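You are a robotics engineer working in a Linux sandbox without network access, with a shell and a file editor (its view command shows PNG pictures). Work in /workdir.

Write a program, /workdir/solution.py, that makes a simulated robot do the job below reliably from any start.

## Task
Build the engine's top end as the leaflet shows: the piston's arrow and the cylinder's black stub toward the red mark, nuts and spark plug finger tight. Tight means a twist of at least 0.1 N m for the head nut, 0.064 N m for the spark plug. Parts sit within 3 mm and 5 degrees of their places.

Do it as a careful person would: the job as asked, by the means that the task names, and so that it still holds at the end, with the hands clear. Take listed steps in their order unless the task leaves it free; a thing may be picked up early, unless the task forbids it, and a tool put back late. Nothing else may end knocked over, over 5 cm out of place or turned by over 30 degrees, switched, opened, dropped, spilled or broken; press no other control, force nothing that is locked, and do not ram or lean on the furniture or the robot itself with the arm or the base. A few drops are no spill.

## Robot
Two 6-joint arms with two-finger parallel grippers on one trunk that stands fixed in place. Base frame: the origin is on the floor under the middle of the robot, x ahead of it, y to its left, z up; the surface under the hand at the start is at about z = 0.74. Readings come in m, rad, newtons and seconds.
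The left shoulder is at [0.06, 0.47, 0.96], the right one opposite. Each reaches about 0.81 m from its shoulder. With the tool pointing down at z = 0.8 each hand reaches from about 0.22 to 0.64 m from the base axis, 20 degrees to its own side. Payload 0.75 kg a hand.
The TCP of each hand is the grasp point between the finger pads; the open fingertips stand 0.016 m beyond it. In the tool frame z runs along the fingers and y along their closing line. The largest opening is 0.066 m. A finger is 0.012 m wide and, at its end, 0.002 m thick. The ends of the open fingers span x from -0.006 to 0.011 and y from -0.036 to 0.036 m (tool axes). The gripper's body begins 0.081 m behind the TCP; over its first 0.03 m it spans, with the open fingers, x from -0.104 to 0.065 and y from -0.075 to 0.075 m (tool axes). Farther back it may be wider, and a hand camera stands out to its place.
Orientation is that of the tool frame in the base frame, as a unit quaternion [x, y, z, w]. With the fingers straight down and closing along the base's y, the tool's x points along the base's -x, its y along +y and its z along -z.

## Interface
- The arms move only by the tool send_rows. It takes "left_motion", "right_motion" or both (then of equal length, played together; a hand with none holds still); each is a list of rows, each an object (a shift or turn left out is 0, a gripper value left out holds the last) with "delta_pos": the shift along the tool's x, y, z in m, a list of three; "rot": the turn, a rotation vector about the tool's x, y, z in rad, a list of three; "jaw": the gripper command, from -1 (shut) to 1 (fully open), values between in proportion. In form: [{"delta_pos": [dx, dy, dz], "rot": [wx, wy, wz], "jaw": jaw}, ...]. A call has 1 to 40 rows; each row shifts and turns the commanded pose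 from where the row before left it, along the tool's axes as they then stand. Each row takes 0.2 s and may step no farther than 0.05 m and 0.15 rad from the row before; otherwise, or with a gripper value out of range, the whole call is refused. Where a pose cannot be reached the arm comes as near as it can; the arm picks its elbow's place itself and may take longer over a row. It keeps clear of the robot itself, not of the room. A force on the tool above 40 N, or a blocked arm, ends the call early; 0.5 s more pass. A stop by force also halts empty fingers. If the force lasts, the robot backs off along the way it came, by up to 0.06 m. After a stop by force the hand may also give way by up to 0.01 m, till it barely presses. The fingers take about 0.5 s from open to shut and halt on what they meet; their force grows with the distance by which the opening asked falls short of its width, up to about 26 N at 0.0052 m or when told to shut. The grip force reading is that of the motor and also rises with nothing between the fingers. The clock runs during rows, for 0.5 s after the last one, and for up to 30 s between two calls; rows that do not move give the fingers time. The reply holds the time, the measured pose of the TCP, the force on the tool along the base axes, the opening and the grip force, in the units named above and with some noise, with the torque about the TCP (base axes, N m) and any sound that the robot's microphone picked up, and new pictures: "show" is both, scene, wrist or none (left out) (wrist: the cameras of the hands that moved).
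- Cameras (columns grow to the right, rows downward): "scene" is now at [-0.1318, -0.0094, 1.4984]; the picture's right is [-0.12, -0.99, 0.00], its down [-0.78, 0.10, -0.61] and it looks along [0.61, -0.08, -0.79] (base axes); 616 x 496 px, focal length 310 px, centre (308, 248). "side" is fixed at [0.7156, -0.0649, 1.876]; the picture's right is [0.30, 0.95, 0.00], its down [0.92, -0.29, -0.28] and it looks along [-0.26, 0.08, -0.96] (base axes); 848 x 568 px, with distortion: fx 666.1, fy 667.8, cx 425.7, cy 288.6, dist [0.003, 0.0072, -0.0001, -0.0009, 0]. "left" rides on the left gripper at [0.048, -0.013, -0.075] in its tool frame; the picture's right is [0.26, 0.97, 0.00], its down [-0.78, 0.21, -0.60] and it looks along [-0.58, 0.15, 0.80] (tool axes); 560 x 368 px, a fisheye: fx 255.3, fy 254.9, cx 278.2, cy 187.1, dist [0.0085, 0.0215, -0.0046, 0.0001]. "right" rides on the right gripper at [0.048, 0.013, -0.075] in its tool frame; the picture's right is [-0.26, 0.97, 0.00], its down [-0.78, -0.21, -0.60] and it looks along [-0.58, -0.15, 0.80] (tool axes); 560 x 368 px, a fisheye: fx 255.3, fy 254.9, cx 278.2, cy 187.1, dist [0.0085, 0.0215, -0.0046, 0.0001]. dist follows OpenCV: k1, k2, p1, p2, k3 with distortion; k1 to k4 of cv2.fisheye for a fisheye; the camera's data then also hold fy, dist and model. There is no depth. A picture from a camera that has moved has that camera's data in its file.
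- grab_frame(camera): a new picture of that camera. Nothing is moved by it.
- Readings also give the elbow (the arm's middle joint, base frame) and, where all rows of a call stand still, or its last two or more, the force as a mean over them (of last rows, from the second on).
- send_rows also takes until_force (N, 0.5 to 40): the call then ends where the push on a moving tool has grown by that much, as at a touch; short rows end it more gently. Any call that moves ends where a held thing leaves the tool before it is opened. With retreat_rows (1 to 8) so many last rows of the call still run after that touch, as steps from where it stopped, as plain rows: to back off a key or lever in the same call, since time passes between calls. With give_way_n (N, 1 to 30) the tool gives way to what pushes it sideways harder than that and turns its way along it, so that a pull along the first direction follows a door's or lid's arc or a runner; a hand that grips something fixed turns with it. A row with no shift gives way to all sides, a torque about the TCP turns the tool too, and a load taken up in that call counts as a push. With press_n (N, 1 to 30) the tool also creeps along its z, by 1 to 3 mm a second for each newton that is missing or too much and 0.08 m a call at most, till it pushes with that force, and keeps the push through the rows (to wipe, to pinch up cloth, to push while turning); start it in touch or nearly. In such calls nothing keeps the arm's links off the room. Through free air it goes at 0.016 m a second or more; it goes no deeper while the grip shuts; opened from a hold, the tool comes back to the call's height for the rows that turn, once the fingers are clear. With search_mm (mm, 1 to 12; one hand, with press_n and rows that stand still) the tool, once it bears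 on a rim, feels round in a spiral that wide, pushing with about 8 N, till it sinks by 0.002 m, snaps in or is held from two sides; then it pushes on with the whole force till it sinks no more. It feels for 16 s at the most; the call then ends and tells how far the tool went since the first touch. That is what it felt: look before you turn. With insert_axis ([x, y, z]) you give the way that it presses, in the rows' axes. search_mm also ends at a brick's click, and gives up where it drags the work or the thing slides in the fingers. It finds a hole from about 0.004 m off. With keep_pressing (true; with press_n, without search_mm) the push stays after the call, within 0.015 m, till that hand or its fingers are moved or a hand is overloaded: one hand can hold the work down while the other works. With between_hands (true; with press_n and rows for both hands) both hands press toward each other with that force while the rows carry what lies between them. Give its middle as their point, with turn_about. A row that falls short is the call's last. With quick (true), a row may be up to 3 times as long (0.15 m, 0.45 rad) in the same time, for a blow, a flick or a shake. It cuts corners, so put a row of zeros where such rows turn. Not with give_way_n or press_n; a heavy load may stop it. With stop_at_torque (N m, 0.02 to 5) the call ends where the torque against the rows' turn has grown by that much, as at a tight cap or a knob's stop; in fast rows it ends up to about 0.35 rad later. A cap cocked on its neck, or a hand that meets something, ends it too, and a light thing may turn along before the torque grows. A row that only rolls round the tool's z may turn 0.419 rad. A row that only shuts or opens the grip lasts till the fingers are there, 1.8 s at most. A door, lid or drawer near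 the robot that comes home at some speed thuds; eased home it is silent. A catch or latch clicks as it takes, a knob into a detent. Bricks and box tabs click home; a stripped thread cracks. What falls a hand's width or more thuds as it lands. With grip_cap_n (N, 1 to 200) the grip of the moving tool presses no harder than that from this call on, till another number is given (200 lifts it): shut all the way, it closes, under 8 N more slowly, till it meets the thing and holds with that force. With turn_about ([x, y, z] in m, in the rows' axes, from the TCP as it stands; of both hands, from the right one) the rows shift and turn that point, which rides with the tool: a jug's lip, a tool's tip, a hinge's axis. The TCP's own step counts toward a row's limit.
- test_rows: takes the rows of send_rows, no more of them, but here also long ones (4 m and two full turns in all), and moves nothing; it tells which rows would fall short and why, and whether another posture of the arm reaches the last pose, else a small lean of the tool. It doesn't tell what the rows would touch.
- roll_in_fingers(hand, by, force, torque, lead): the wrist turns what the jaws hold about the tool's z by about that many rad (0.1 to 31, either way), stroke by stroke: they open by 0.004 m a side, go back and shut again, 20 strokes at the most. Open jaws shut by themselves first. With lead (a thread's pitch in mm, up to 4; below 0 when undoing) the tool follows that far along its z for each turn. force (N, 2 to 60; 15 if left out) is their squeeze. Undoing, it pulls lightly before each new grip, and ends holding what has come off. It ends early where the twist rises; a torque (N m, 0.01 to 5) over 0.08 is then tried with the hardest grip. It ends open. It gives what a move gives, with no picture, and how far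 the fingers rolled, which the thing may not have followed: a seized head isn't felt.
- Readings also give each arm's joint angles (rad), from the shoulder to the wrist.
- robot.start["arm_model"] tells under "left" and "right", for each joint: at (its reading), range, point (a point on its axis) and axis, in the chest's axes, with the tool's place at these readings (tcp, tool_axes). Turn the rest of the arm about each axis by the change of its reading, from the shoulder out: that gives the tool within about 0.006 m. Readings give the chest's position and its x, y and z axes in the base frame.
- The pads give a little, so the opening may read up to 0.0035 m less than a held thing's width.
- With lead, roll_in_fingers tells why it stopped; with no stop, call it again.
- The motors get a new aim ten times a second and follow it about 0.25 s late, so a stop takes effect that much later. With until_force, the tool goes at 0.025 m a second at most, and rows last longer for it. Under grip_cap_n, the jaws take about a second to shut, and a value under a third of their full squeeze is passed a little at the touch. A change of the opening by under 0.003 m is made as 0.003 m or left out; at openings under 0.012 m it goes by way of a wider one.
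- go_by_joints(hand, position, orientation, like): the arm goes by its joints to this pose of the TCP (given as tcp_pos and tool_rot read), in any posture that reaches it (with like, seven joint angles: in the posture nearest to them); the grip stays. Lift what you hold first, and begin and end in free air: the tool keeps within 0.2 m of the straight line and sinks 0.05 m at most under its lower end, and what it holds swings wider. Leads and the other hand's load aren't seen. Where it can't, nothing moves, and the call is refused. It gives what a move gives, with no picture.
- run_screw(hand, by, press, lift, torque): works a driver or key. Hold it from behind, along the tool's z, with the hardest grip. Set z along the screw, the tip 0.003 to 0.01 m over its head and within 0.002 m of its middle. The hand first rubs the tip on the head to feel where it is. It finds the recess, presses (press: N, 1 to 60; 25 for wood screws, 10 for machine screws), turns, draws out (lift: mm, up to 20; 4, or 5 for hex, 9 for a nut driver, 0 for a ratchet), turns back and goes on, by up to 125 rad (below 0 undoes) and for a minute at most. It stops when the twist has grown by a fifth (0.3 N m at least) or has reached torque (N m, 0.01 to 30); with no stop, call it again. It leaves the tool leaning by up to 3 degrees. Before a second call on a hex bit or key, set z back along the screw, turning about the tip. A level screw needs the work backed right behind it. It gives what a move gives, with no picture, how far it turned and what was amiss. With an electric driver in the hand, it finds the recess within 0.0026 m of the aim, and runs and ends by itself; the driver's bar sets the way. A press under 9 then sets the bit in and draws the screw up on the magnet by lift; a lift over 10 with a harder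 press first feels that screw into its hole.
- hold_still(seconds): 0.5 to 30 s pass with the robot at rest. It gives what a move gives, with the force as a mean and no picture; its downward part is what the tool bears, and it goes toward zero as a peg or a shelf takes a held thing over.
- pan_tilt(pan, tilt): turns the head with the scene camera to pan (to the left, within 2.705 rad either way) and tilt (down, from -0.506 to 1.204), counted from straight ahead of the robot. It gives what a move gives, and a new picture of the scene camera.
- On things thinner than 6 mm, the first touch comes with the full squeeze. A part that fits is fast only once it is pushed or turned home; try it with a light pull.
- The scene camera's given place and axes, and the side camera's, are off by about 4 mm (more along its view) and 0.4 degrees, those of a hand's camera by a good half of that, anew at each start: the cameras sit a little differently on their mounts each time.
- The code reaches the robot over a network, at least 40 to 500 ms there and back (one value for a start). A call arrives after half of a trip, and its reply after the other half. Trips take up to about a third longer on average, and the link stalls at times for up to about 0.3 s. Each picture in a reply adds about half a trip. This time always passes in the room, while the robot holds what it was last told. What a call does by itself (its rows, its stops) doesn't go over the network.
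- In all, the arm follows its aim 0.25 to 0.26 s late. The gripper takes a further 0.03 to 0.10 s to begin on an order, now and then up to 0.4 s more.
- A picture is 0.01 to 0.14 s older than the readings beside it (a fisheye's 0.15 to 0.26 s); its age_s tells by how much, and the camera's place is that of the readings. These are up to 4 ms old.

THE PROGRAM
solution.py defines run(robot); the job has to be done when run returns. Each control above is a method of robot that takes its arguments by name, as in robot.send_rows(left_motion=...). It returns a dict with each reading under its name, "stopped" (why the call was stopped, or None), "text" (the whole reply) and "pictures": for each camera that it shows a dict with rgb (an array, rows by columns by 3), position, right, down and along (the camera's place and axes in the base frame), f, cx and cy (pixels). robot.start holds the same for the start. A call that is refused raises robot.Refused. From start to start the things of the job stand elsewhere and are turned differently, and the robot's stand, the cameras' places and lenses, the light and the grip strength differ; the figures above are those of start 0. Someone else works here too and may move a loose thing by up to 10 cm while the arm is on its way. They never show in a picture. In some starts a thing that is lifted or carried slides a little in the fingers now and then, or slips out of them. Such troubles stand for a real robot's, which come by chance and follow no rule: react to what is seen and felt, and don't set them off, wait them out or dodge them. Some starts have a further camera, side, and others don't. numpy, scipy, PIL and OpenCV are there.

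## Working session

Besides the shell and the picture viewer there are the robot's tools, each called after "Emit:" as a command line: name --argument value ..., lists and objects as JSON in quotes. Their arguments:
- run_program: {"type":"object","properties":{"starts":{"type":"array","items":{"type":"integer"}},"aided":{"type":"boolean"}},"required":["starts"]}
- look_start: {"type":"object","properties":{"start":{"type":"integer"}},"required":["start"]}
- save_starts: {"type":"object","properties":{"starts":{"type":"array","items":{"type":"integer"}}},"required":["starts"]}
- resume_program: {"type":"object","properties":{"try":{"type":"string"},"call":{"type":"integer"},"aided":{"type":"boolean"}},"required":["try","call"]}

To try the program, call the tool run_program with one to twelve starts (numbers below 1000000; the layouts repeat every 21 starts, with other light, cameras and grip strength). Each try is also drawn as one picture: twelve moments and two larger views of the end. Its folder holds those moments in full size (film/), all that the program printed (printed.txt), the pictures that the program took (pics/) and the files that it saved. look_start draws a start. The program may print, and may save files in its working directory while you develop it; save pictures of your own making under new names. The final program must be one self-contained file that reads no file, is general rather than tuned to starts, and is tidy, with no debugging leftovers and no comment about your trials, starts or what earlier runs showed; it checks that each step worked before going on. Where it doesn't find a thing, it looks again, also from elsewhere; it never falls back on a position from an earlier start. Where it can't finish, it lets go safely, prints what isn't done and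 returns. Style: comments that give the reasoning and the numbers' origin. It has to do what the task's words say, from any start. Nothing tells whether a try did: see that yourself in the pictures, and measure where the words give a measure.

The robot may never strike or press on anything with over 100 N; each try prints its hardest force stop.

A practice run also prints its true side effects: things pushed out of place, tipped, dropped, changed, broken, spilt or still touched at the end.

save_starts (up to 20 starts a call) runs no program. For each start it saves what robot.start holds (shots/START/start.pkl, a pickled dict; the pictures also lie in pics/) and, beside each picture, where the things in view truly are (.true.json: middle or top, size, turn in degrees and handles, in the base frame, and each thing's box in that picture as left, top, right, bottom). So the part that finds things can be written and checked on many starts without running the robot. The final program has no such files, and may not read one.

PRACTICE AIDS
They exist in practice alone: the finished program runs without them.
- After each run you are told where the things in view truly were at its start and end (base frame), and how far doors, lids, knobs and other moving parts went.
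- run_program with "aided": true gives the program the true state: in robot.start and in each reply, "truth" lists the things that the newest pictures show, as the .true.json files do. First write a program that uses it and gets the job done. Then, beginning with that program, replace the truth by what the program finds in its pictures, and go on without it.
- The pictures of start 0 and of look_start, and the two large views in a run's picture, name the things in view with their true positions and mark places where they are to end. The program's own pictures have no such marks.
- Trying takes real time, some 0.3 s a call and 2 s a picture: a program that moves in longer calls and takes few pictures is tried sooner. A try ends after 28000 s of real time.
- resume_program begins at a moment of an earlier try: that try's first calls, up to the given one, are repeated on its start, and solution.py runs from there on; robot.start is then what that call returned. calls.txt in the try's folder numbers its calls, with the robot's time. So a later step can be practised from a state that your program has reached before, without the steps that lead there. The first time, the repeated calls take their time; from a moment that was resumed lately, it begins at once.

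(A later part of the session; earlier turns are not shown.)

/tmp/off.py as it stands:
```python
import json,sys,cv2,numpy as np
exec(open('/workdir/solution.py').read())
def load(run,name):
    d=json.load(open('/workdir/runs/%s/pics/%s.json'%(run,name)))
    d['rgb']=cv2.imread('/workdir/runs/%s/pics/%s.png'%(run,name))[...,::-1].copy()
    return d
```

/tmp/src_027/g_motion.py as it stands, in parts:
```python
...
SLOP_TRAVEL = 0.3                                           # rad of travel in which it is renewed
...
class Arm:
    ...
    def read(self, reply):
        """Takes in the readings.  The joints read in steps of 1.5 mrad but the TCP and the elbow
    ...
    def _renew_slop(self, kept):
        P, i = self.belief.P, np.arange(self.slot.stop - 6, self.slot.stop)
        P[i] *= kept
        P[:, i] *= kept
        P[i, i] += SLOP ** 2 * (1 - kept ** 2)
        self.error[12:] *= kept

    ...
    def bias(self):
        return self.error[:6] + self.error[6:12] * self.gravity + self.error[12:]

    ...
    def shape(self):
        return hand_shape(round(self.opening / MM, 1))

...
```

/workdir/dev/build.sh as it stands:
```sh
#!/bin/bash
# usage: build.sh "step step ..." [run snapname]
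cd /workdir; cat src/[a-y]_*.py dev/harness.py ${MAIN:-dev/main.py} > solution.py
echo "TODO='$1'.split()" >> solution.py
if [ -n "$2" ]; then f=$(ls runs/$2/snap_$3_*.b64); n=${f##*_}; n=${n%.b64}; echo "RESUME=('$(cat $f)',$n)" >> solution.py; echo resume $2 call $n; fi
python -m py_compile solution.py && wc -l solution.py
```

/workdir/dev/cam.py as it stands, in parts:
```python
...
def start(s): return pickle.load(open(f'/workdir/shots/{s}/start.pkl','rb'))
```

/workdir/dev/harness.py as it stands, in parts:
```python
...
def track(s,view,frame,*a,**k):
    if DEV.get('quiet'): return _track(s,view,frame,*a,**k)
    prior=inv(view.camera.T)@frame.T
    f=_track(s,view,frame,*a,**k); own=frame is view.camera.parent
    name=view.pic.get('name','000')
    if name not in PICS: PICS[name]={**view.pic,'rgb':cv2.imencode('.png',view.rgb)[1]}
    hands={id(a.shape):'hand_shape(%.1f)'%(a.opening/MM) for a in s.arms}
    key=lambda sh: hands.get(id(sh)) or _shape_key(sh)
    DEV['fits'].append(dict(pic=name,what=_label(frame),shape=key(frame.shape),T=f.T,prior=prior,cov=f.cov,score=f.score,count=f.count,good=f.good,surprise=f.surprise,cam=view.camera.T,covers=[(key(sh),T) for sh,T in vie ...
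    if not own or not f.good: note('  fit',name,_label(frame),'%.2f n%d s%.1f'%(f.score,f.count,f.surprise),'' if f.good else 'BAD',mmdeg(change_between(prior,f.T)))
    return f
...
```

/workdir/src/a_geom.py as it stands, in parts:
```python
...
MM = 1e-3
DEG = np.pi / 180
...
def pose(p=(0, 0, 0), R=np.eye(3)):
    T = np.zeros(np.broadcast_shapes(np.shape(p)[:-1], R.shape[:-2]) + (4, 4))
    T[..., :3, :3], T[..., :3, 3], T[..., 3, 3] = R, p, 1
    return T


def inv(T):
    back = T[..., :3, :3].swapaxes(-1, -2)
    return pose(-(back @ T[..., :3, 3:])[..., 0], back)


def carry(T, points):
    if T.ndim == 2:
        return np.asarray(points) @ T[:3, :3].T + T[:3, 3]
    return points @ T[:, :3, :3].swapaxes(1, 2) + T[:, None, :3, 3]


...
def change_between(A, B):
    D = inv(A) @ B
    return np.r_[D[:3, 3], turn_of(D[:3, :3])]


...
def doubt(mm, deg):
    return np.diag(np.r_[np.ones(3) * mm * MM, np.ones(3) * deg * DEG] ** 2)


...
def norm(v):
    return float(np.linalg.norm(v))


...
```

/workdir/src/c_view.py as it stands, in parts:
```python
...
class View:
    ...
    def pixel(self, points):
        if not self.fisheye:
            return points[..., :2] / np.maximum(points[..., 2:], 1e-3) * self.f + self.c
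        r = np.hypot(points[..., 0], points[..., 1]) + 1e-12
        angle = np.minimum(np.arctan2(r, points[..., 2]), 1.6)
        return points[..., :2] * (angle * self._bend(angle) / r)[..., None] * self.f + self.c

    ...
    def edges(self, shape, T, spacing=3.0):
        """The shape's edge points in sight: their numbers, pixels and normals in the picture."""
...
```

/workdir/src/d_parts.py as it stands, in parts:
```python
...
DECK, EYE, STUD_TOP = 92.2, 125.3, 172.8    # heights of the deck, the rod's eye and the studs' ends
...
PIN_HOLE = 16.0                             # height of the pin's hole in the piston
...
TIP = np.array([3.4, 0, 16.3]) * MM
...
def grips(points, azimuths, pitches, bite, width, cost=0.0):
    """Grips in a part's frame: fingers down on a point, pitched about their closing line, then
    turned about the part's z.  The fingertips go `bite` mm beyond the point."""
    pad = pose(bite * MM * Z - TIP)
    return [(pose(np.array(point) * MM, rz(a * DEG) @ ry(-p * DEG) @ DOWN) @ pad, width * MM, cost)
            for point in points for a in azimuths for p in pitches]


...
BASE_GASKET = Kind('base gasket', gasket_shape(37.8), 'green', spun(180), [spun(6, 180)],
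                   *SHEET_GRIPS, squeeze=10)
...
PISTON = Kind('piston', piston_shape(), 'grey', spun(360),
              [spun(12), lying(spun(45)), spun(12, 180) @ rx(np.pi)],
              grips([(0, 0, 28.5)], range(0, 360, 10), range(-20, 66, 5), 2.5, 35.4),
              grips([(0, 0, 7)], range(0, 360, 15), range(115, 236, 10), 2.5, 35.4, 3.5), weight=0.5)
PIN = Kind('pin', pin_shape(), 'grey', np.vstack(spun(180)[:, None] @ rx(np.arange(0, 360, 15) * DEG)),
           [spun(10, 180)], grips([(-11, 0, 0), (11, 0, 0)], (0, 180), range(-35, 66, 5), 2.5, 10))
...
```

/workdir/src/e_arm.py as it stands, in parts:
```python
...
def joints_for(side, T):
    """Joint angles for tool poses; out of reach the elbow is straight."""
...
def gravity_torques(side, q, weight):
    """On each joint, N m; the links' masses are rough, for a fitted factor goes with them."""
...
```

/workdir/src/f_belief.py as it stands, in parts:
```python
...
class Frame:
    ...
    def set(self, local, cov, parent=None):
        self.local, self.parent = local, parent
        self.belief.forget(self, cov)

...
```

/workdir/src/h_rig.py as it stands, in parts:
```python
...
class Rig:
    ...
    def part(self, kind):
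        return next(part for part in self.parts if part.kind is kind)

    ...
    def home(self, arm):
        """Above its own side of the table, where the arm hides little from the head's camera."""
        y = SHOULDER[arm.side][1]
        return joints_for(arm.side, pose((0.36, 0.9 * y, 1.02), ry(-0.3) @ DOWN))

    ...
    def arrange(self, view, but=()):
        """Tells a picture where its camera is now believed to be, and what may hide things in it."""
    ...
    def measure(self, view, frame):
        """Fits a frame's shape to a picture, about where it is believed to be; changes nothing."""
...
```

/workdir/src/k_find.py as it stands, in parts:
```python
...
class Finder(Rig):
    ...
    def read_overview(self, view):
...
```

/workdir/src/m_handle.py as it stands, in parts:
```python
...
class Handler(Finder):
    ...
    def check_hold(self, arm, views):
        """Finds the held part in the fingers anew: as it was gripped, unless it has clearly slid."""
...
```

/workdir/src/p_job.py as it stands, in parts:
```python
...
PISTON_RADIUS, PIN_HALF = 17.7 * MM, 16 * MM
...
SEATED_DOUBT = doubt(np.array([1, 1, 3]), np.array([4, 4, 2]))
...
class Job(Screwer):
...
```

View /tmp/m.png

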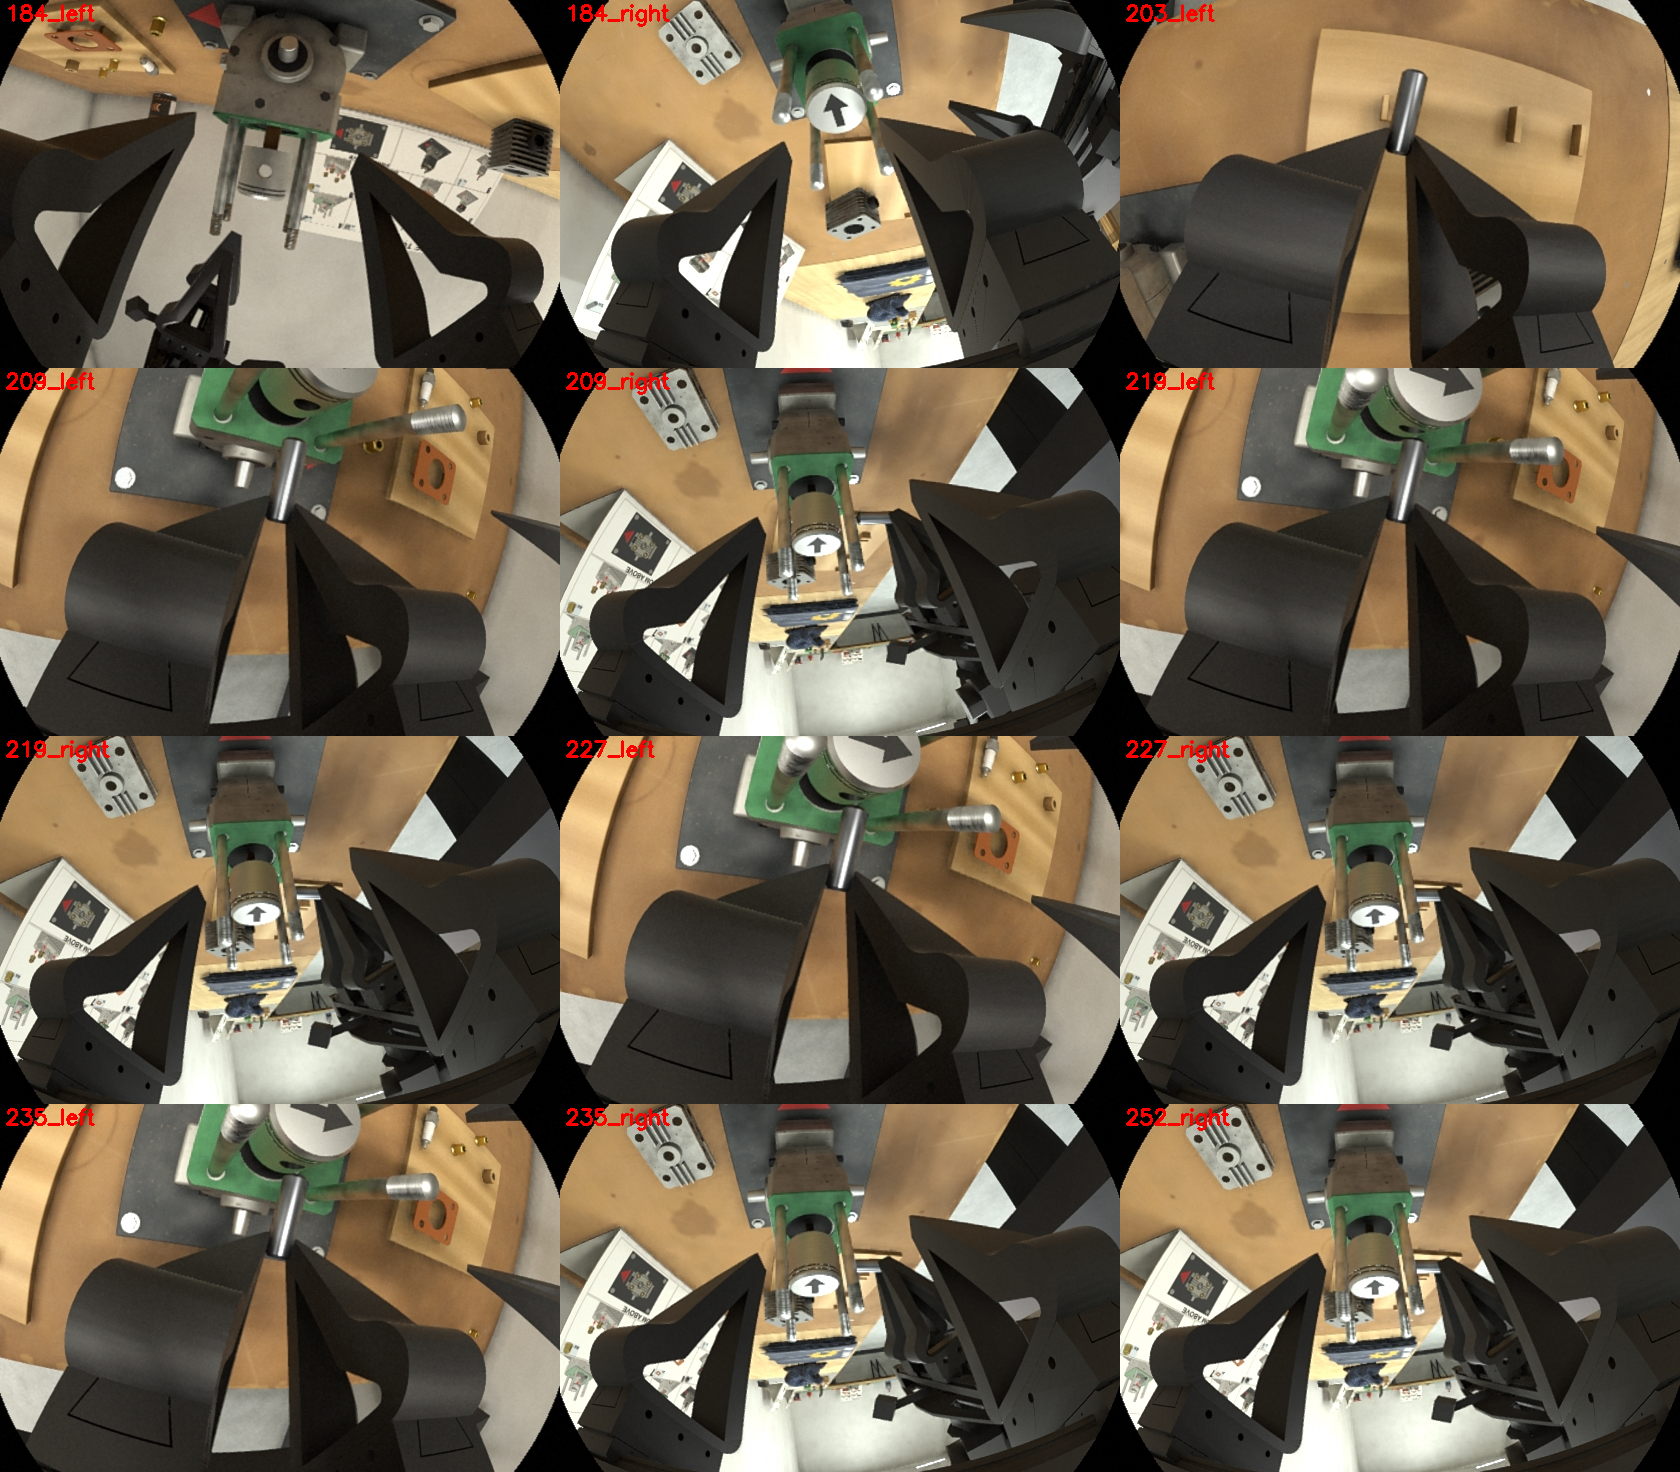

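```bash
cd /workdir && python - <<'E'
import cv2,numpy as np
def crop(run,n,x,y,w=130,h=170,f=2.6):
    im=cv2.imread('runs/%s/pics/%s.png'%(run,n))[y:y+h,x:x+w]
    im=cv2.resize(np.uint8(255*(im/255)**0.7),None,fx=f,fy=f,interpolation=cv2.INTER_CUBIC); cv2.putText(im,n,(5,20),0,0.7,(0,0,255),2); return im
R='037_start1026'
rows=[np.hstack([crop(R,'%d_left'%n,225,0) for n in ns]) for ns in ((203,213,227,235,257),(277,304,308,337,375))]
rows.append(np.hstack([crop(R,'%d_right'%n,230,80) for n in (213,235,304,308,337)]))
cv2.imwrite('/tmp/m.png',np.vstack(rows))
E
```

```text
(no output)
```

View /tmp/m.png

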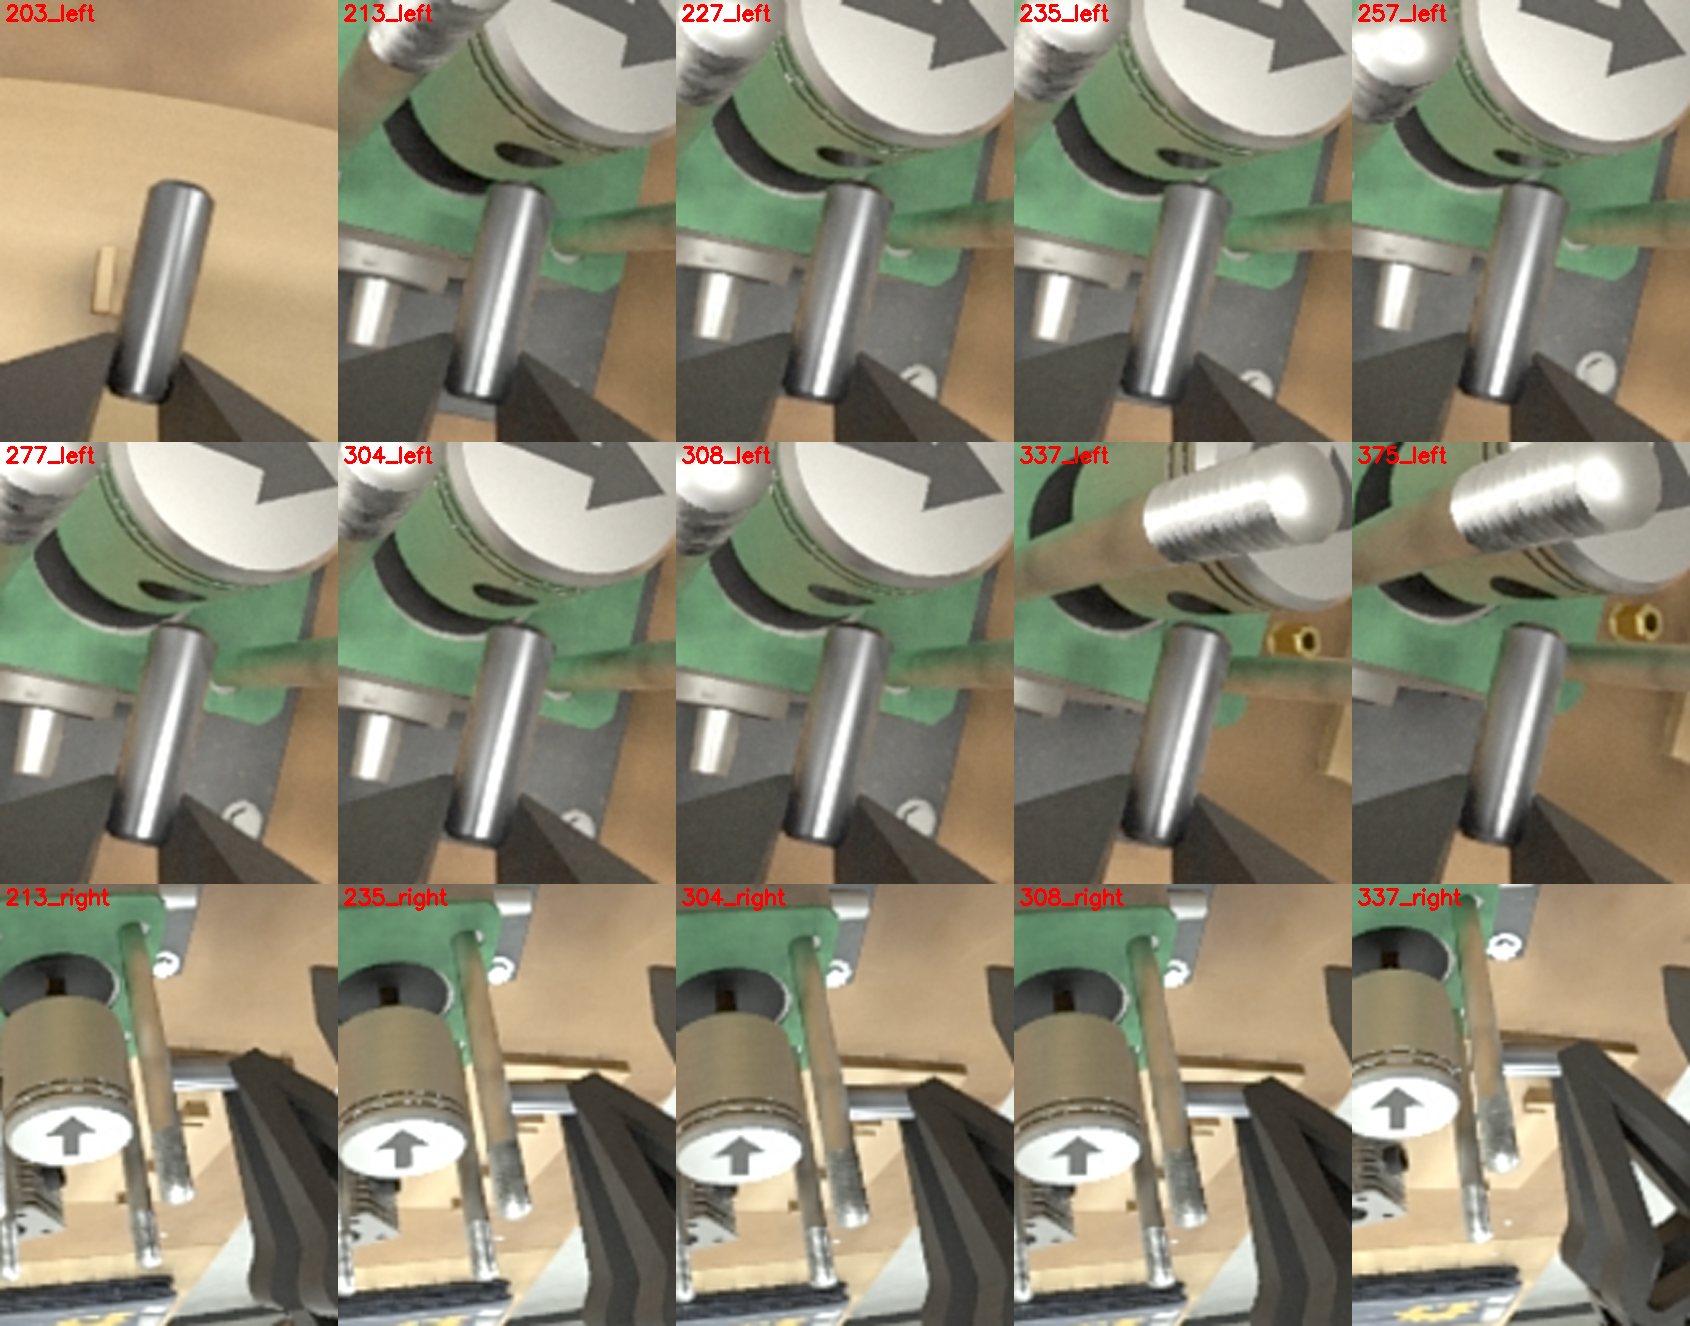

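```bash
cd /workdir && sed -n 1,92p src/f_belief.py | grep -v '^\s*$' | head -100; sed -n '/def fit(/,/^    def [a-z]*(/p' src/c_view.py | head -70; grep -n "def pin_shape" -A8 src/d_parts.py; grep -n "def piston_shape" -A14 src/d_parts.py
```

```text
# ----------------------------------------------------------------------------------------------
# What is believed: one Kalman filter over the errors of the arms, the cameras' mounts and the
# poses of all things.  Each fit of a shape to a picture is a measurement of it, so that every
# look at the engine also tells more of where the hand truly is.
# ----------------------------------------------------------------------------------------------
class Belief:
    def __init__(self):
        self.P, self.members = np.zeros((0, 0)), []
    def enrol(self, member, cov):
        member.slot = slice(len(self.P), len(self.P) + len(cov))
        self.P = np.pad(self.P, (0, len(cov)))
        self.members.append(member)
        self.forget(member, cov)
    def forget(self, member, cov):
        self.P[member.slot], self.P[:, member.slot] = 0, 0
        self.P[member.slot, member.slot] = cov
    @contextmanager
    def supposing(self):
        """What is taken in meanwhile is forgotten again."""
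        P, states = self.P.copy(), [dict(vars(member)) for member in self.members]
        yield
        self.P = P
        for member, state in zip(self.members, states):
            vars(member).update(state)
    def relative(self, viewer, frame):
        """The pose of a frame as seen from another, and how it depends on the filter's state."""
        M = inv(viewer.T) @ frame.T
        return M, frame.slopes(len(self.P)) - adjoint(inv(M)) @ viewer.slopes(len(self.P))
    def update(self, J, before, change, after):
        """A measurement moved the quantity J x by `change`, and took its doubt from before to after."""
        gain = np.linalg.solve(before, J @ self.P).T
        self.P -= gain @ (before - after) @ gain.T
        self.P = (self.P + self.P.T) / 2
        step = gain @ change
        for member in self.members:
            member.absorb(step[member.slot])
    def tell(self, frame, rows, misses, sigmas):
        """Measures some components of a frame's change of pose directly."""
        J = np.asarray(rows) @ frame.slopes(len(self.P))
        own = J @ self.P @ J.T
        self.update(J, own + np.diag(np.square(sigmas)), np.asarray(misses), np.zeros_like(own))
class Frame:
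    """A doubtful pose that stands in the room or rides on a parent frame."""
    def __init__(self, belief, local, cov, parent=None):
        self.belief, self.local, self.parent = belief, local, parent
        belief.enrol(self, cov)
    @property
    def T(self):
        return self.local if self.parent is None else self.parent.T @ self.local
    def slopes(self, size):
        J = np.zeros((6, size))
        if self.parent is not None:
            J = adjoint(inv(self.local)) @ self.parent.slopes(size)
        J[:, self.slot] += np.eye(6)
        return J
    def absorb(self, change):
        self.local = nudged(self.local, change)
    def set(self, local, cov, parent=None):
        self.local, self.parent = local, parent
        self.belief.forget(self, cov)
    def loosen(self, cov):
        self.belief.P[self.slot, self.slot] += cov
class Thing(Frame):
    """`trust` rises with each sighting and falls with each miss; at 0 its place isn't known.  The
    longer it is looked for in vain, the more `grace` a sighting of it gets.  `evidence` tells how
    much spoke for the way that it faces."""
    def __init__(self, belief, shape, kind=None):
        super().__init__(belief, np.eye(4), doubt(1, 1))
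        self.shape, self.kind, self.trust, self.grace, self.evidence = shape, kind, 0, 0.0, 0.0
    @property
    def middle(self):
        return carry(self.T, self.shape.middle)
    def fit(self, shape, T, cov, prior=None, width=3.0):
        """Draws the pose T onto the picture's edges, held by `cov` to `prior` (or to T)."""
        prior = T if prior is None else prior
        hold = np.linalg.inv(cov)
        widths = [w for w in (5.0, 4.0, 3.0, 2.3, 1.7, 1.3, 1.0) if w <= width] + [0.8] * 3
        for w in widths:
            found = self.match(shape, T, w)
            if found is None:
                return Fit(prior, cov, 0.0, 0)
            i, normal, miss, weight, total = found
            J = self.slopes(shape.point[i], normal, T)
            # Neighbours along an edge share their error, so each counts as good to a pixel only.
            info = J.T @ (J * weight[:, None]) / max(w, 1.0) ** 2
            pull = J.T @ (weight * miss) / max(w, 1.0) ** 2
            T = nudged(T, np.linalg.solve(info + hold, pull + hold @ change_between(T, prior)))
        return Fit(T, np.linalg.inv(info + hold), float(np.minimum(total, 1).mean()), len(i))


class Fit:
    """A fitted pose with its doubt; `score` is the share of its `count` edge points that match,
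    and `surprise` is how many standard deviations it lies from where it was expected."""

    def __init__(self, T, cov, score, count):
        self.T, self.cov, self.score, self.count = T, cov, score, count
        self.surprise, self.surplus, self.good = 0.0, -1.0, False

62:def pin_shape():
63-    """Unlike the other parts it has its origin in its middle, and its axis along x."""
64-    s = Shape().prism(ring(9.9, 32), -14.4, 14.4, ALONG_X, edges='s')
65-    for end in (ALONG_X, inv(ALONG_X)):
66-        s.prism(ring(9.9, 32), 14.4, 16, end, edges='tbso', taper=0.66).mark(ring(5.3, 24), 16, end)
67-    return s.done()
68-
69-
70-def cylinder_shape():
53:def piston_shape():
54-    s = Shape().prism(ring(35.4), 0, 31.6, edges='bs').mark(box(18.8, 12.9), 0, UNDER)
55-    for side in (ALONG_Y, inv(ALONG_Y)):
56-        s.mark(ring(10.4, 24), 17.3, pose((0, 0, PIN_HOLE)) @ side)
57-    s.prism(ring(35.4), 31.6, 34, edges='tbs', taper=0.92)
58-    arrow = [(13, 0), (1.7, 8), (1.7, 2.5), (-11.4, 2.5), (-11.4, -2.5), (1.7, -2.5), (1.7, -8)]
59-    return s.mark(np.array(arrow), 34).done()
60-
61-
62-def pin_shape():
63-    """Unlike the other parts it has its origin in its middle, and its axis along x."""
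64-    s = Shape().prism(ring(9.9, 32), -14.4, 14.4, ALONG_X, edges='s')
65-    for end in (ALONG_X, inv(ALONG_X)):
66-        s.prism(ring(9.9, 32), 14.4, 16, end, edges='tbso', taper=0.66).mark(ring(5.3, 24), 16, end)
67-    return s.done()
```

```bash
cd /workdir && cat > /tmp/rep.py <<'E'
exec(open('/tmp/off.py').read())
import pickle,glob,os
RUN=sys.argv[1]
class R: pass
r=R(); st=pickle.load(open('/workdir/shots/0/start.pkl','rb')); r.start=st; job=Job(r)
mounts={a.side:a.camera.local.copy() for a in job.arms}
def put(arm,n,opening):
    v=View(load(RUN,'%03d_%s'%(n,arm.side))); q=joints_for(arm.side,v.told@inv(mounts[arm.side]))
    arm._renew_slop(np.exp(-norm(q-arm.q)/SLOP_TRAVEL/2)); arm.q=q; arm.gravity=gravity_torques(arm.side,q,arm.weight); arm.opening=opening; arm._pose=None
    v.camera=arm.camera; return v
def draw(v,things,box,f=4):
    im=cv2.resize(np.uint8(255*(v.rgb[...,::-1]/255)**0.7),None,fx=f,fy=f,interpolation=cv2.INTER_CUBIC)
    for t,c in things:
        job.arrange(v,[t]); M=inv(v.T)@t.T; i=v.edges(t.shape,M)[0]
        for p in v.pixel(carry(M,t.shape.point[i])): cv2.circle(im,tuple(np.int32((p+0.5)*f)),1,c,-1)
    x,y,w,h=box; return im[y*f:(y+h)*f,x*f:(x+w)*f]
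E
cat > /tmp/r1.py <<'E'
exec(open('/tmp/rep.py').read())
L,Rr=job.left,job.right
for a in job.arms: a.q=job.home(a)
job.read_overview(View(load(RUN,'003_scene'))); print('engine',job.engine.T[:3,3])
for arm,ns in ((L,(6,8,11,15)),(Rr,(19,22,25,28))):
    for n in ns:
        v=put(arm,n,0.066); job.track(v,arm,0.55); f=job.track(v,job.engine); print(n,round(f.score,2),end='; ')
    arm.q=job.home(arm); arm._pose=None
g=job.part(BASE_GASKET); g.set(pose(DECK*MM*Z),doubt(.3,.3),job.engine); g.trust=2
p=job.part(PISTON); p.set(pose((EYE-PIN_HOLE)*MM*Z),SEATED_DOUBT,job.engine); p.trust=2
def look(n,ol,orr):
    vs=[put(L,n,ol),put(Rr,n,orr)]
    for a,v in zip(job.arms,vs):
        if a.opening>0.03: job.track(v,a,0.55)
    for v in vs: job.track(v,job.engine,0.38)
    return vs
for v in look(184,0.066,0.040)[::-1]: f=job.track(v,p); print('piston',round(f.score,2))
print(change_between(pose((EYE-PIN_HOLE)*MM*Z),p.local)/([MM]*3+[DEG]*3))
pin=job.part(PIN); pin.trust=2; first=True; ims=[]
for n in (208,209,213,219,227,235,257,304,337):
    vs=look(n,0.0092,0.066); fh=job.track(vs[1],L,0.55)
    if first:
        toward=Y*np.sign(job.engine.T[0,1]); c=[(abs((inv(job.engine.T)@L.T@inv(G))[:3,0]@toward)*((carry(L.T@inv(G),np.zeros(3))-carry(L.T,TIP))@job.engine.T[:3,:3]@toward>0),k) for k,G in enumerate(PIN.grips)]
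        k=max(c)[1]; L.held,L.grasp,L.width=pin,inv(PIN.grips[k]),0.01; first=False; print('grip',k,max(c)[0])
    if n==209:
        for v in vs: f=job.track(v,p); print('piston',round(f.score,2),f.good)
        print(change_between(pose((EYE-PIN_HOLE)*MM*Z),p.local)/([MM]*3+[DEG]*3))
    job.check_hold(L,vs); fs=[job.measure(v,pin) for v in vs]
    hole=carry(p.local,PIN_HOLE*MM*Z-PISTON_RADIUS*toward); E=inv(job.engine.T)@pin.T; ax=E[:3,0]*np.sign(E[:3,0]@toward)
    print(n,'hand %.2f'%fh.score,['%.2f n%d s%.1f'%(f.score,f.count,f.surprise) for f in fs],'nose-hole',((E[:3,3]+PIN_HALF*ax-hole)/MM).round(1),'axis',(ax/DEG).round(1),(change_between(inv(PIN.grips[k]),pin.local)/([MM]*3+[DEG]*3)).round(1))
    if n in (213,235,337):
        T=[(pin,(0,0,255)),(p,(255,0,0)),(L,(0,255,255))]; ims.append(np.vstack([draw(vs[0],T,(225,0,130,170)),draw(vs[1],T,(230,90,130,110))]))
cv2.imwrite('/tmp/m.png',np.hstack(ims))
E
python /tmp/r1.py 037_start1026
```

```text
engine [ 0.4613526  -0.04536276  0.73996861]
6 0.75; 8 0.72; 11 0.75; 15 0.83; 19 0.8; 22 0.72; 25 0.82; 28 0.76; piston 0.82
piston 0.52
[ 0.3842605  -0.42333797 -0.19312967  0.1218079  -0.18067999  0.22810545]
grip 44 0.9996996986128402
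208 hand 0.68 ['0.46 n66 s0.6', '0.75 n38 s0.7'] nose-hole [  0.2 -14.2  -3.1] axis [ 1.  57.3 -1.1] [-1.6 -0.   0.9  0.  -0.8  0.6]
piston 0.68 True
piston 0.77 True
[ 0.46388815 -0.44457974 -0.25175278 -0.00453331  0.04776901  0.09238393]
209 hand 0.69 ['0.45 n65 s0.6', '0.76 n38 s0.6'] nose-hole [  0.3 -14.   -3.3] axis [ 1.  57.3 -0.9] [-1.6  0.   0.8  0.  -0.6  0.5]
213 hand 0.66 ['0.44 n63 s0.5', '0.48 n18 s0.7'] nose-hole [ 0.5 -4.8 -0.5] axis [ 0.4 57.3 -0.3] [-1.6  0.   0.5 -0.   0.1  0.6]
219 hand 0.66 ['0.45 n67 s0.7', '0.93 n17 s0.6'] nose-hole [ 2.1 -4.   2.2] axis [ 3.4 57.1 -3.8] [-1.5 -0.1  0.7  0.  -0.6 -0.1]
227 hand 0.69 ['0.42 n66 s0.7', '0.90 n18 s0.4'] nose-hole [ 2.5 -3.8  3.2] axis [ 2.7 57.2 -2.8] [-1.5 -0.   0.8  0.  -0.2  0. ]
235 hand 0.71 ['0.45 n66 s0.4', '0.91 n19 s0.1'] nose-hole [ 1.8 -4.3  4.8] axis [ 1.6 57.2 -1.9] [-1.4  0.1  0.6  0.   0.2  0.1]
257 hand 0.64 ['0.44 n64 s0.5', '0.94 n23 s0.4'] nose-hole [ 2.  -3.7  3.6] axis [ 3.  57.  -4.9] [-1.6  0.1  0.5 -0.  -0.3  0.3]
304 hand 0.70 ['0.46 n66 s0.4', '0.89 n19 s0.2'] nose-hole [ 2.5 -4.5  4.7] axis [ 1.3 57.2 -2.1] [-1.4 -0.   0.7  0.   0.2  0.5]
337 hand 0.57 ['0.60 n62 s0.4', '0.36 n18 s0.2'] nose-hole [-0.3 -3.6  2.9] axis [ 0.6 57.3 -1.4] [-1.4  0.1  0.2 -0.   0.6  0.4]
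```

View /tmp/m.png

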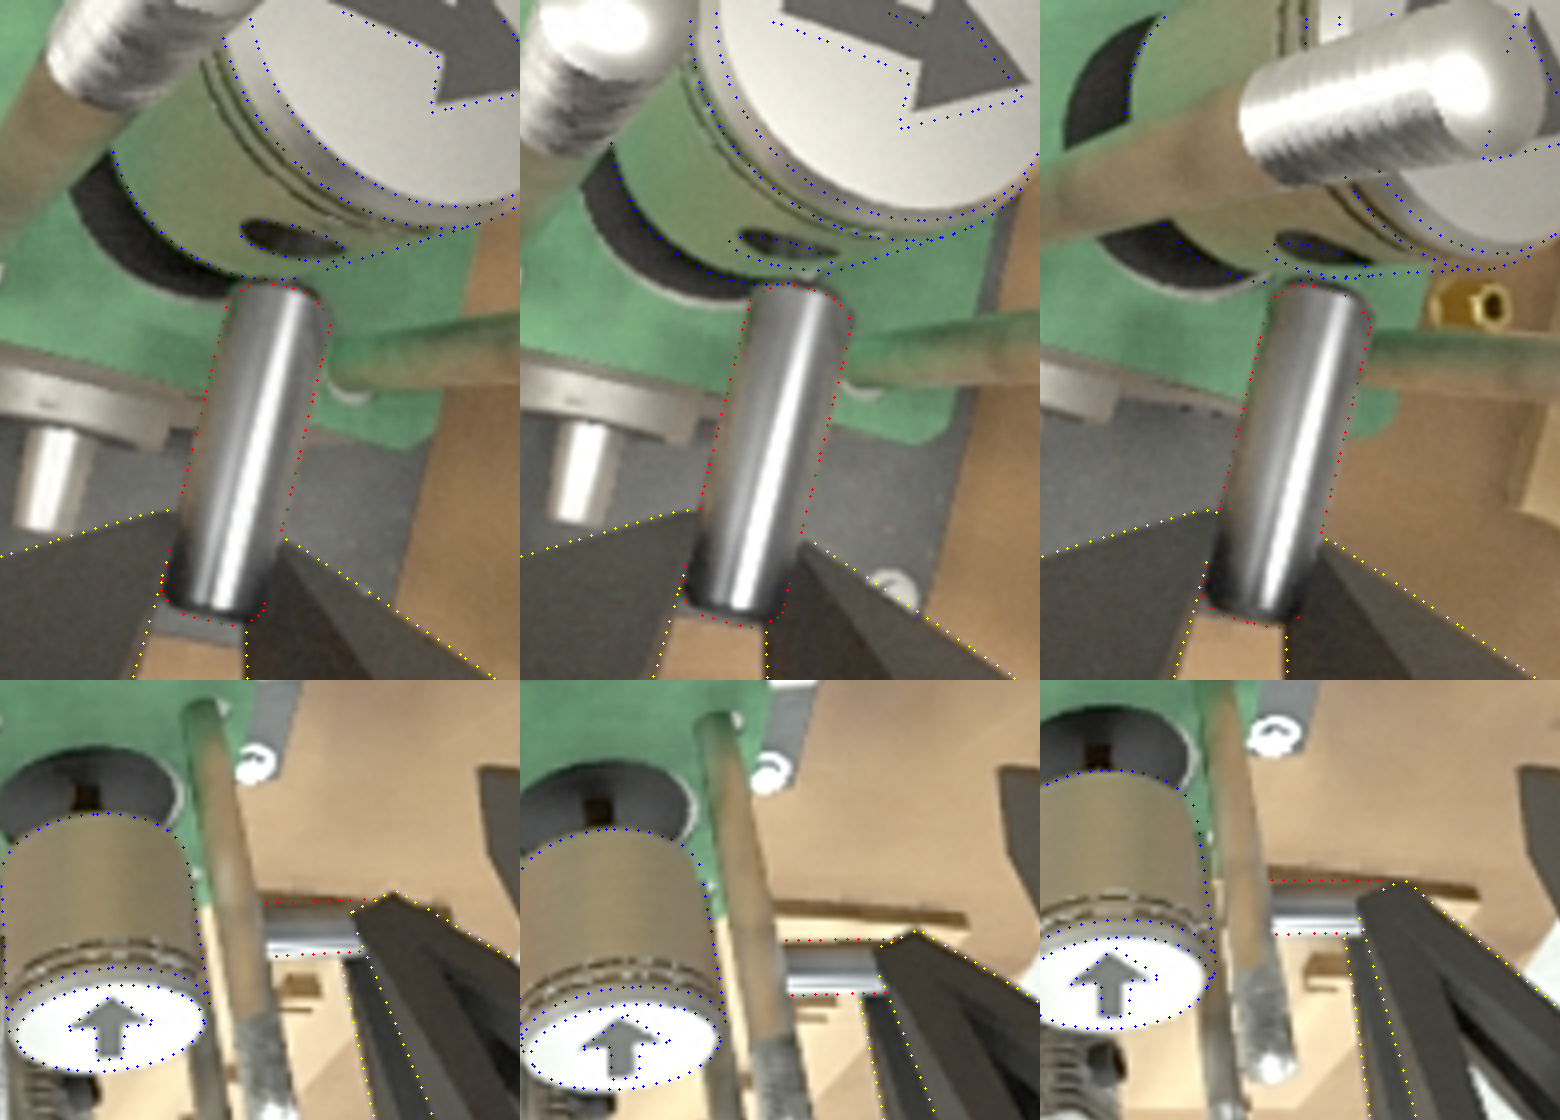

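```bash
cd /workdir && cat >> /tmp/r1.py <<'E'
import glob
print('bias',L.bias.round(3))
for f in sorted(glob.glob('/workdir/runs/%s/pics/*_left.json'%RUN)):
    n=int(os.path.basename(f)[:3])
    if 200<n<460:
        v=View(load(RUN,'%03d_left'%n)); T=v.told@inv(mounts['left']); q=joints_for('left',T); print(n,q.round(3),(carry(T,TIP)*1000).round(1))
E
python /tmp/r1.py 037_start1026 | sed -n '/bias/,$p'; sed -n 195,262p runs/037_start1026/calls.txt | awk '{printf "%s:%.1f ", $1, $2-p; p=$2}'
```

```text
bias [-0.008  0.013 -0.01   0.055  0.034 -0.011]
203 [-0.651  0.756  1.242 -0.197  1.547 -0.281] [380.6 171.3 819.6]
208 [-1.068  0.703  1.199  0.289  0.796  1.864] [399.2 -49.9 864.8]
209 [-1.068  0.704  1.198  0.289  0.795  1.864] [399.5 -50.1 864.8]
213 [-1.052  0.715  1.169  0.275  0.802  1.881] [409.1 -50.4 868. ]
219 [-1.036  0.746  1.075  0.193  0.908  2.003] [409.8 -51.2 871.6]
227 [-1.041  0.745  1.08   0.211  0.9    1.979] [409.9 -51.8 871.8]
232 [-1.031  0.757  1.055  0.167  0.923  2.014] [410.  -52.5 870.4]
235 [-1.047  0.742  1.084  0.231  0.902  1.95 ] [409.5 -51.4 872.8]
241 [-1.026  0.758  1.043  0.146  0.938  2.039] [409.5 -52.7 872.5]
247 [-1.032  0.758  1.048  0.169  0.931  2.012] [410.1 -52.8 872. ]
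252 [-1.045  0.748  1.072  0.223  0.91   1.965] [409.9 -52.2 872.8]
257 [-1.028  0.751  1.054  0.16   0.932  2.027] [410.2 -51.1 873.8]
263 [-1.041  0.75   1.058  0.2    0.925  1.979] [409.4 -52.7 874.6]
269 [-1.042  0.752  1.076  0.213  0.9    1.969] [410.  -52.8 869.3]
274 [-1.039  0.746  1.075  0.204  0.908  1.977] [410.2 -51.3 872.3]
277 [-1.036  0.754  1.066  0.186  0.91   1.996] [409.9 -52.8 870.1]
282 [-1.036  0.753  1.061  0.188  0.917  2.   ] [410.4 -52.7 872. ]
286 [-1.031  0.755  1.058  0.168  0.923  2.014] [409.7 -51.9 870.5]
289 [-1.038  0.744  1.079  0.198  0.907  1.982] [409.4 -50.9 871.8]
294 [-1.048  0.74   1.091  0.24   0.893  1.942] [410.1 -50.9 872.7]
300 [-1.027  0.75   1.062  0.162  0.924  2.018] [410.4 -50.6 872.4]
304 [-1.047  0.744  1.079  0.226  0.903  1.952] [409.3 -52.3 872.9]
306 [-1.041  0.756  1.063  0.203  0.91   1.98 ] [410.  -53.7 870.2]
308 [-1.034  0.75   1.062  0.18   0.918  2.004] [410.1 -52.4 873. ]
310 [-1.047  0.742  1.09   0.234  0.891  1.948] [409.6 -52.1 872. ]
314 [-1.069  0.696  1.212  0.298  0.79   1.843] [399.  -47.9 865.3]
318 [-1.008  0.6    1.41   0.092  0.495  1.968] [401.2 -47.6 874. ]
319 [-1.008  0.6    1.41   0.092  0.495  1.968] [401.3 -47.6 874.4]
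321 [-0.98   0.622  1.363  0.009  0.516  2.057] [413.3 -49.4 876. ]
323 [-0.991  0.621  1.374  0.078  0.503  1.968] [412.7 -48.7 874.2]
330 [-0.987  0.626  1.359  0.055  0.52   1.991] [413.6 -49.5 875.1]
335 [-0.99   0.619  1.374  0.06   0.5    2.005] [412.2 -49.8 875.6]
337 [-0.999  0.618  1.385  0.128  0.491  1.921] [412.7 -48.  874. ]
341 [-0.992  0.623  1.366  0.076  0.511  1.99 ] [413.1 -49.6 875.1]
347 [-0.99   0.62   1.371  0.063  0.513  1.991] [412.  -48.4 874.9]
353 [-0.987  0.622  1.362  0.045  0.518  2.016] [412.6 -49.9 876.5]
360 [-0.983  0.625  1.36   0.024  0.517  2.044] [413.2 -49.9 875. ]
366 [-0.999  0.63   1.366  0.104  0.51   1.945] [411.6 -50.4 871.4]
371 [-0.99   0.632  1.357  0.051  0.512  2.013] [412.8 -51.7 872.7]
375 [-0.99   0.631  1.359  0.058  0.516  2.008] [412.6 -50.7 872.8]
379 [-0.991  0.626  1.367  0.071  0.506  1.997] [413.3 -50.  873.8]
387 [-0.994  0.63   1.358  0.079  0.512  1.98 ] [412.7 -51.6 873.8]
391 [-1.001  0.607  1.395  0.043  0.513  2.014] [401.2 -48.5 873.3]
394 [-1.003  0.604  1.398  0.061  0.511  1.99 ] [401.3 -48.  874.1]
395 [-1.004  0.603  1.398  0.061  0.511  1.99 ] [401.1 -48.1 874.5]
400 [-0.993  0.628  1.367  0.079  0.502  1.981] [413.  -50.7 872.8]
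406 [-0.992  0.627  1.363  0.069  0.508  1.992] [412.6 -51.2 874.3]
409 [-0.993  0.625  1.37   0.078  0.503  1.982] [412.7 -50.1 873.9]
414 [-0.993  0.626  1.363  0.072  0.512  1.99 ] [412.3 -50.6 874.1]
420 [-0.996  0.625  1.362  0.082  0.517  1.975] [411.6 -50.7 875.2]
424 [-0.995  0.63   1.36   0.086  0.516  1.975] [412.4 -50.7 873.1]
430 [-0.99   0.626  1.363  0.069  0.514  1.995] [413.5 -49.6 874.6]
437 [-0.995  0.628  1.362  0.077  0.514  1.981] [411.4 -51.1 873.5]
442 [-0.994  0.625  1.363  0.088  0.511  1.975] [413.3 -50.4 875.2]
444 [-0.996  0.632  1.355  0.096  0.521  1.952] [413.  -50.6 872.7]
449 [-0.991  0.632  1.352  0.065  0.518  1.999] [413.3 -51.8 874.1]
455 [-0.167  0.668  1.531 -0.014  1.286  0.248] [453.7 401.7 780.1]
195:503.9 196:4.7 197:3.2 198:3.2 199:3.2 200:0.8 201:2.6 202:2.2 203:2.6 204:3.2 205:3.2 206:0.8 207:4.3 208:3.1 209:3.2 210:0.8 211:4.5 212:3.2 213:3.2 214:3.2 215:0.8 216:4.3 217:3.2 218:3.2 219:3.2 220:0.7 221:2.7 222:2.2 223:2.6 224:3.2 225:3.2 226:0.8 227:4.6 228:3.1 229:3.2 230:0.8 231:4.4 232:3.2 233:0.8 234:4.3 235:3.2 236:3.2 237:3.2 238:0.8 239:2.8 240:2.1 241:2.6 242:0.8 243:4.3 244:0.8 245:4.1 246:3.2 247:3.2 248:3.2 249:0.8 250:4.5 251:3.2 252:3.2 253:3.2 254:0.8 255:2.9 256:2.3 257:2.6 258:0.8 259:4.7 260:0.8 261:4.3 262:0.8 
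```

```bash
cd /workdir && dev/build.sh 4
```

```text
2974 solution.py
```

Emit:
run_program --starts '[1026]' --aided true

```text
start 1026: the program ran to its end; ended at 547 s after 217 calls; force stops 0; side effects: none; picture: runs/038_start1026/film.png
truly, at the start (base frame, m): piston middle [0.324, 0.043, 0.757], turned -50.0 degrees; wrist pin middle [0.364, 0.185, 0.766], turned -102.0 degrees; green base gasket middle [0.385, 0.303, 0.763], turned -102.0 degrees; finned cylinder middle [0.497, 0.25, 0.777], turned -155.0 degrees; copper head gasket middle [0.488, -0.269, 0.763], turned -92.0 degrees; cylinder head middle [0.585, -0.085, 0.751], turned -82.0 degrees; head nut middle [0.591, -0.299, 0.758], turned 57.0 degrees; head nut middle [0.488, -0.176, 0.748], turned -124.0 degrees; head nut middle [0.334, -0.511, 0.748], turned -27.0 degrees; head nut middle [0.638, -0.358, 0.758], turned 60.0 degrees; spark plug middle [0.588, -0.234, 0.758], turned 172.0 degrees; piston parts board middle [0.427, 0.233, 0.752], turned -102.0 degrees; head parts board middle [0.54, -0.331, 0.753], turned -92.0 degrees
truly, at the end (base frame, m): piston middle [0.464, -0.045, 0.866], turned -90.0 degrees; wrist pin middle [0.463, -0.045, 0.865], turned 90.0 degrees; green base gasket middle [0.463, -0.045, 0.833], turned 89.0 degrees; finned cylinder middle [0.497, 0.25, 0.777], turned -155.0 degrees; copper head gasket middle [0.488, -0.269, 0.763], turned -92.0 degrees; cylinder head middle [0.585, -0.085, 0.751], turned -82.0 degrees; head nut middle [0.591, -0.299, 0.758], turned 57.0 degrees; head nut middle [0.488, -0.176, 0.748], turned -124.0 degrees; head nut middle [0.334, -0.511, 0.748], turned -27.0 degrees; head nut middle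 [0.638, -0.358, 0.758], turned 60.0 degrees; spark plug middle [0.588, -0.234, 0.758], turned 172.0 degrees; piston parts board middle [0.427, 0.233, 0.752], turned -102.0 degrees; head parts board middle [0.54, -0.331, 0.753], turned -92.0 degrees
 217  547 END cpu 57.63
```

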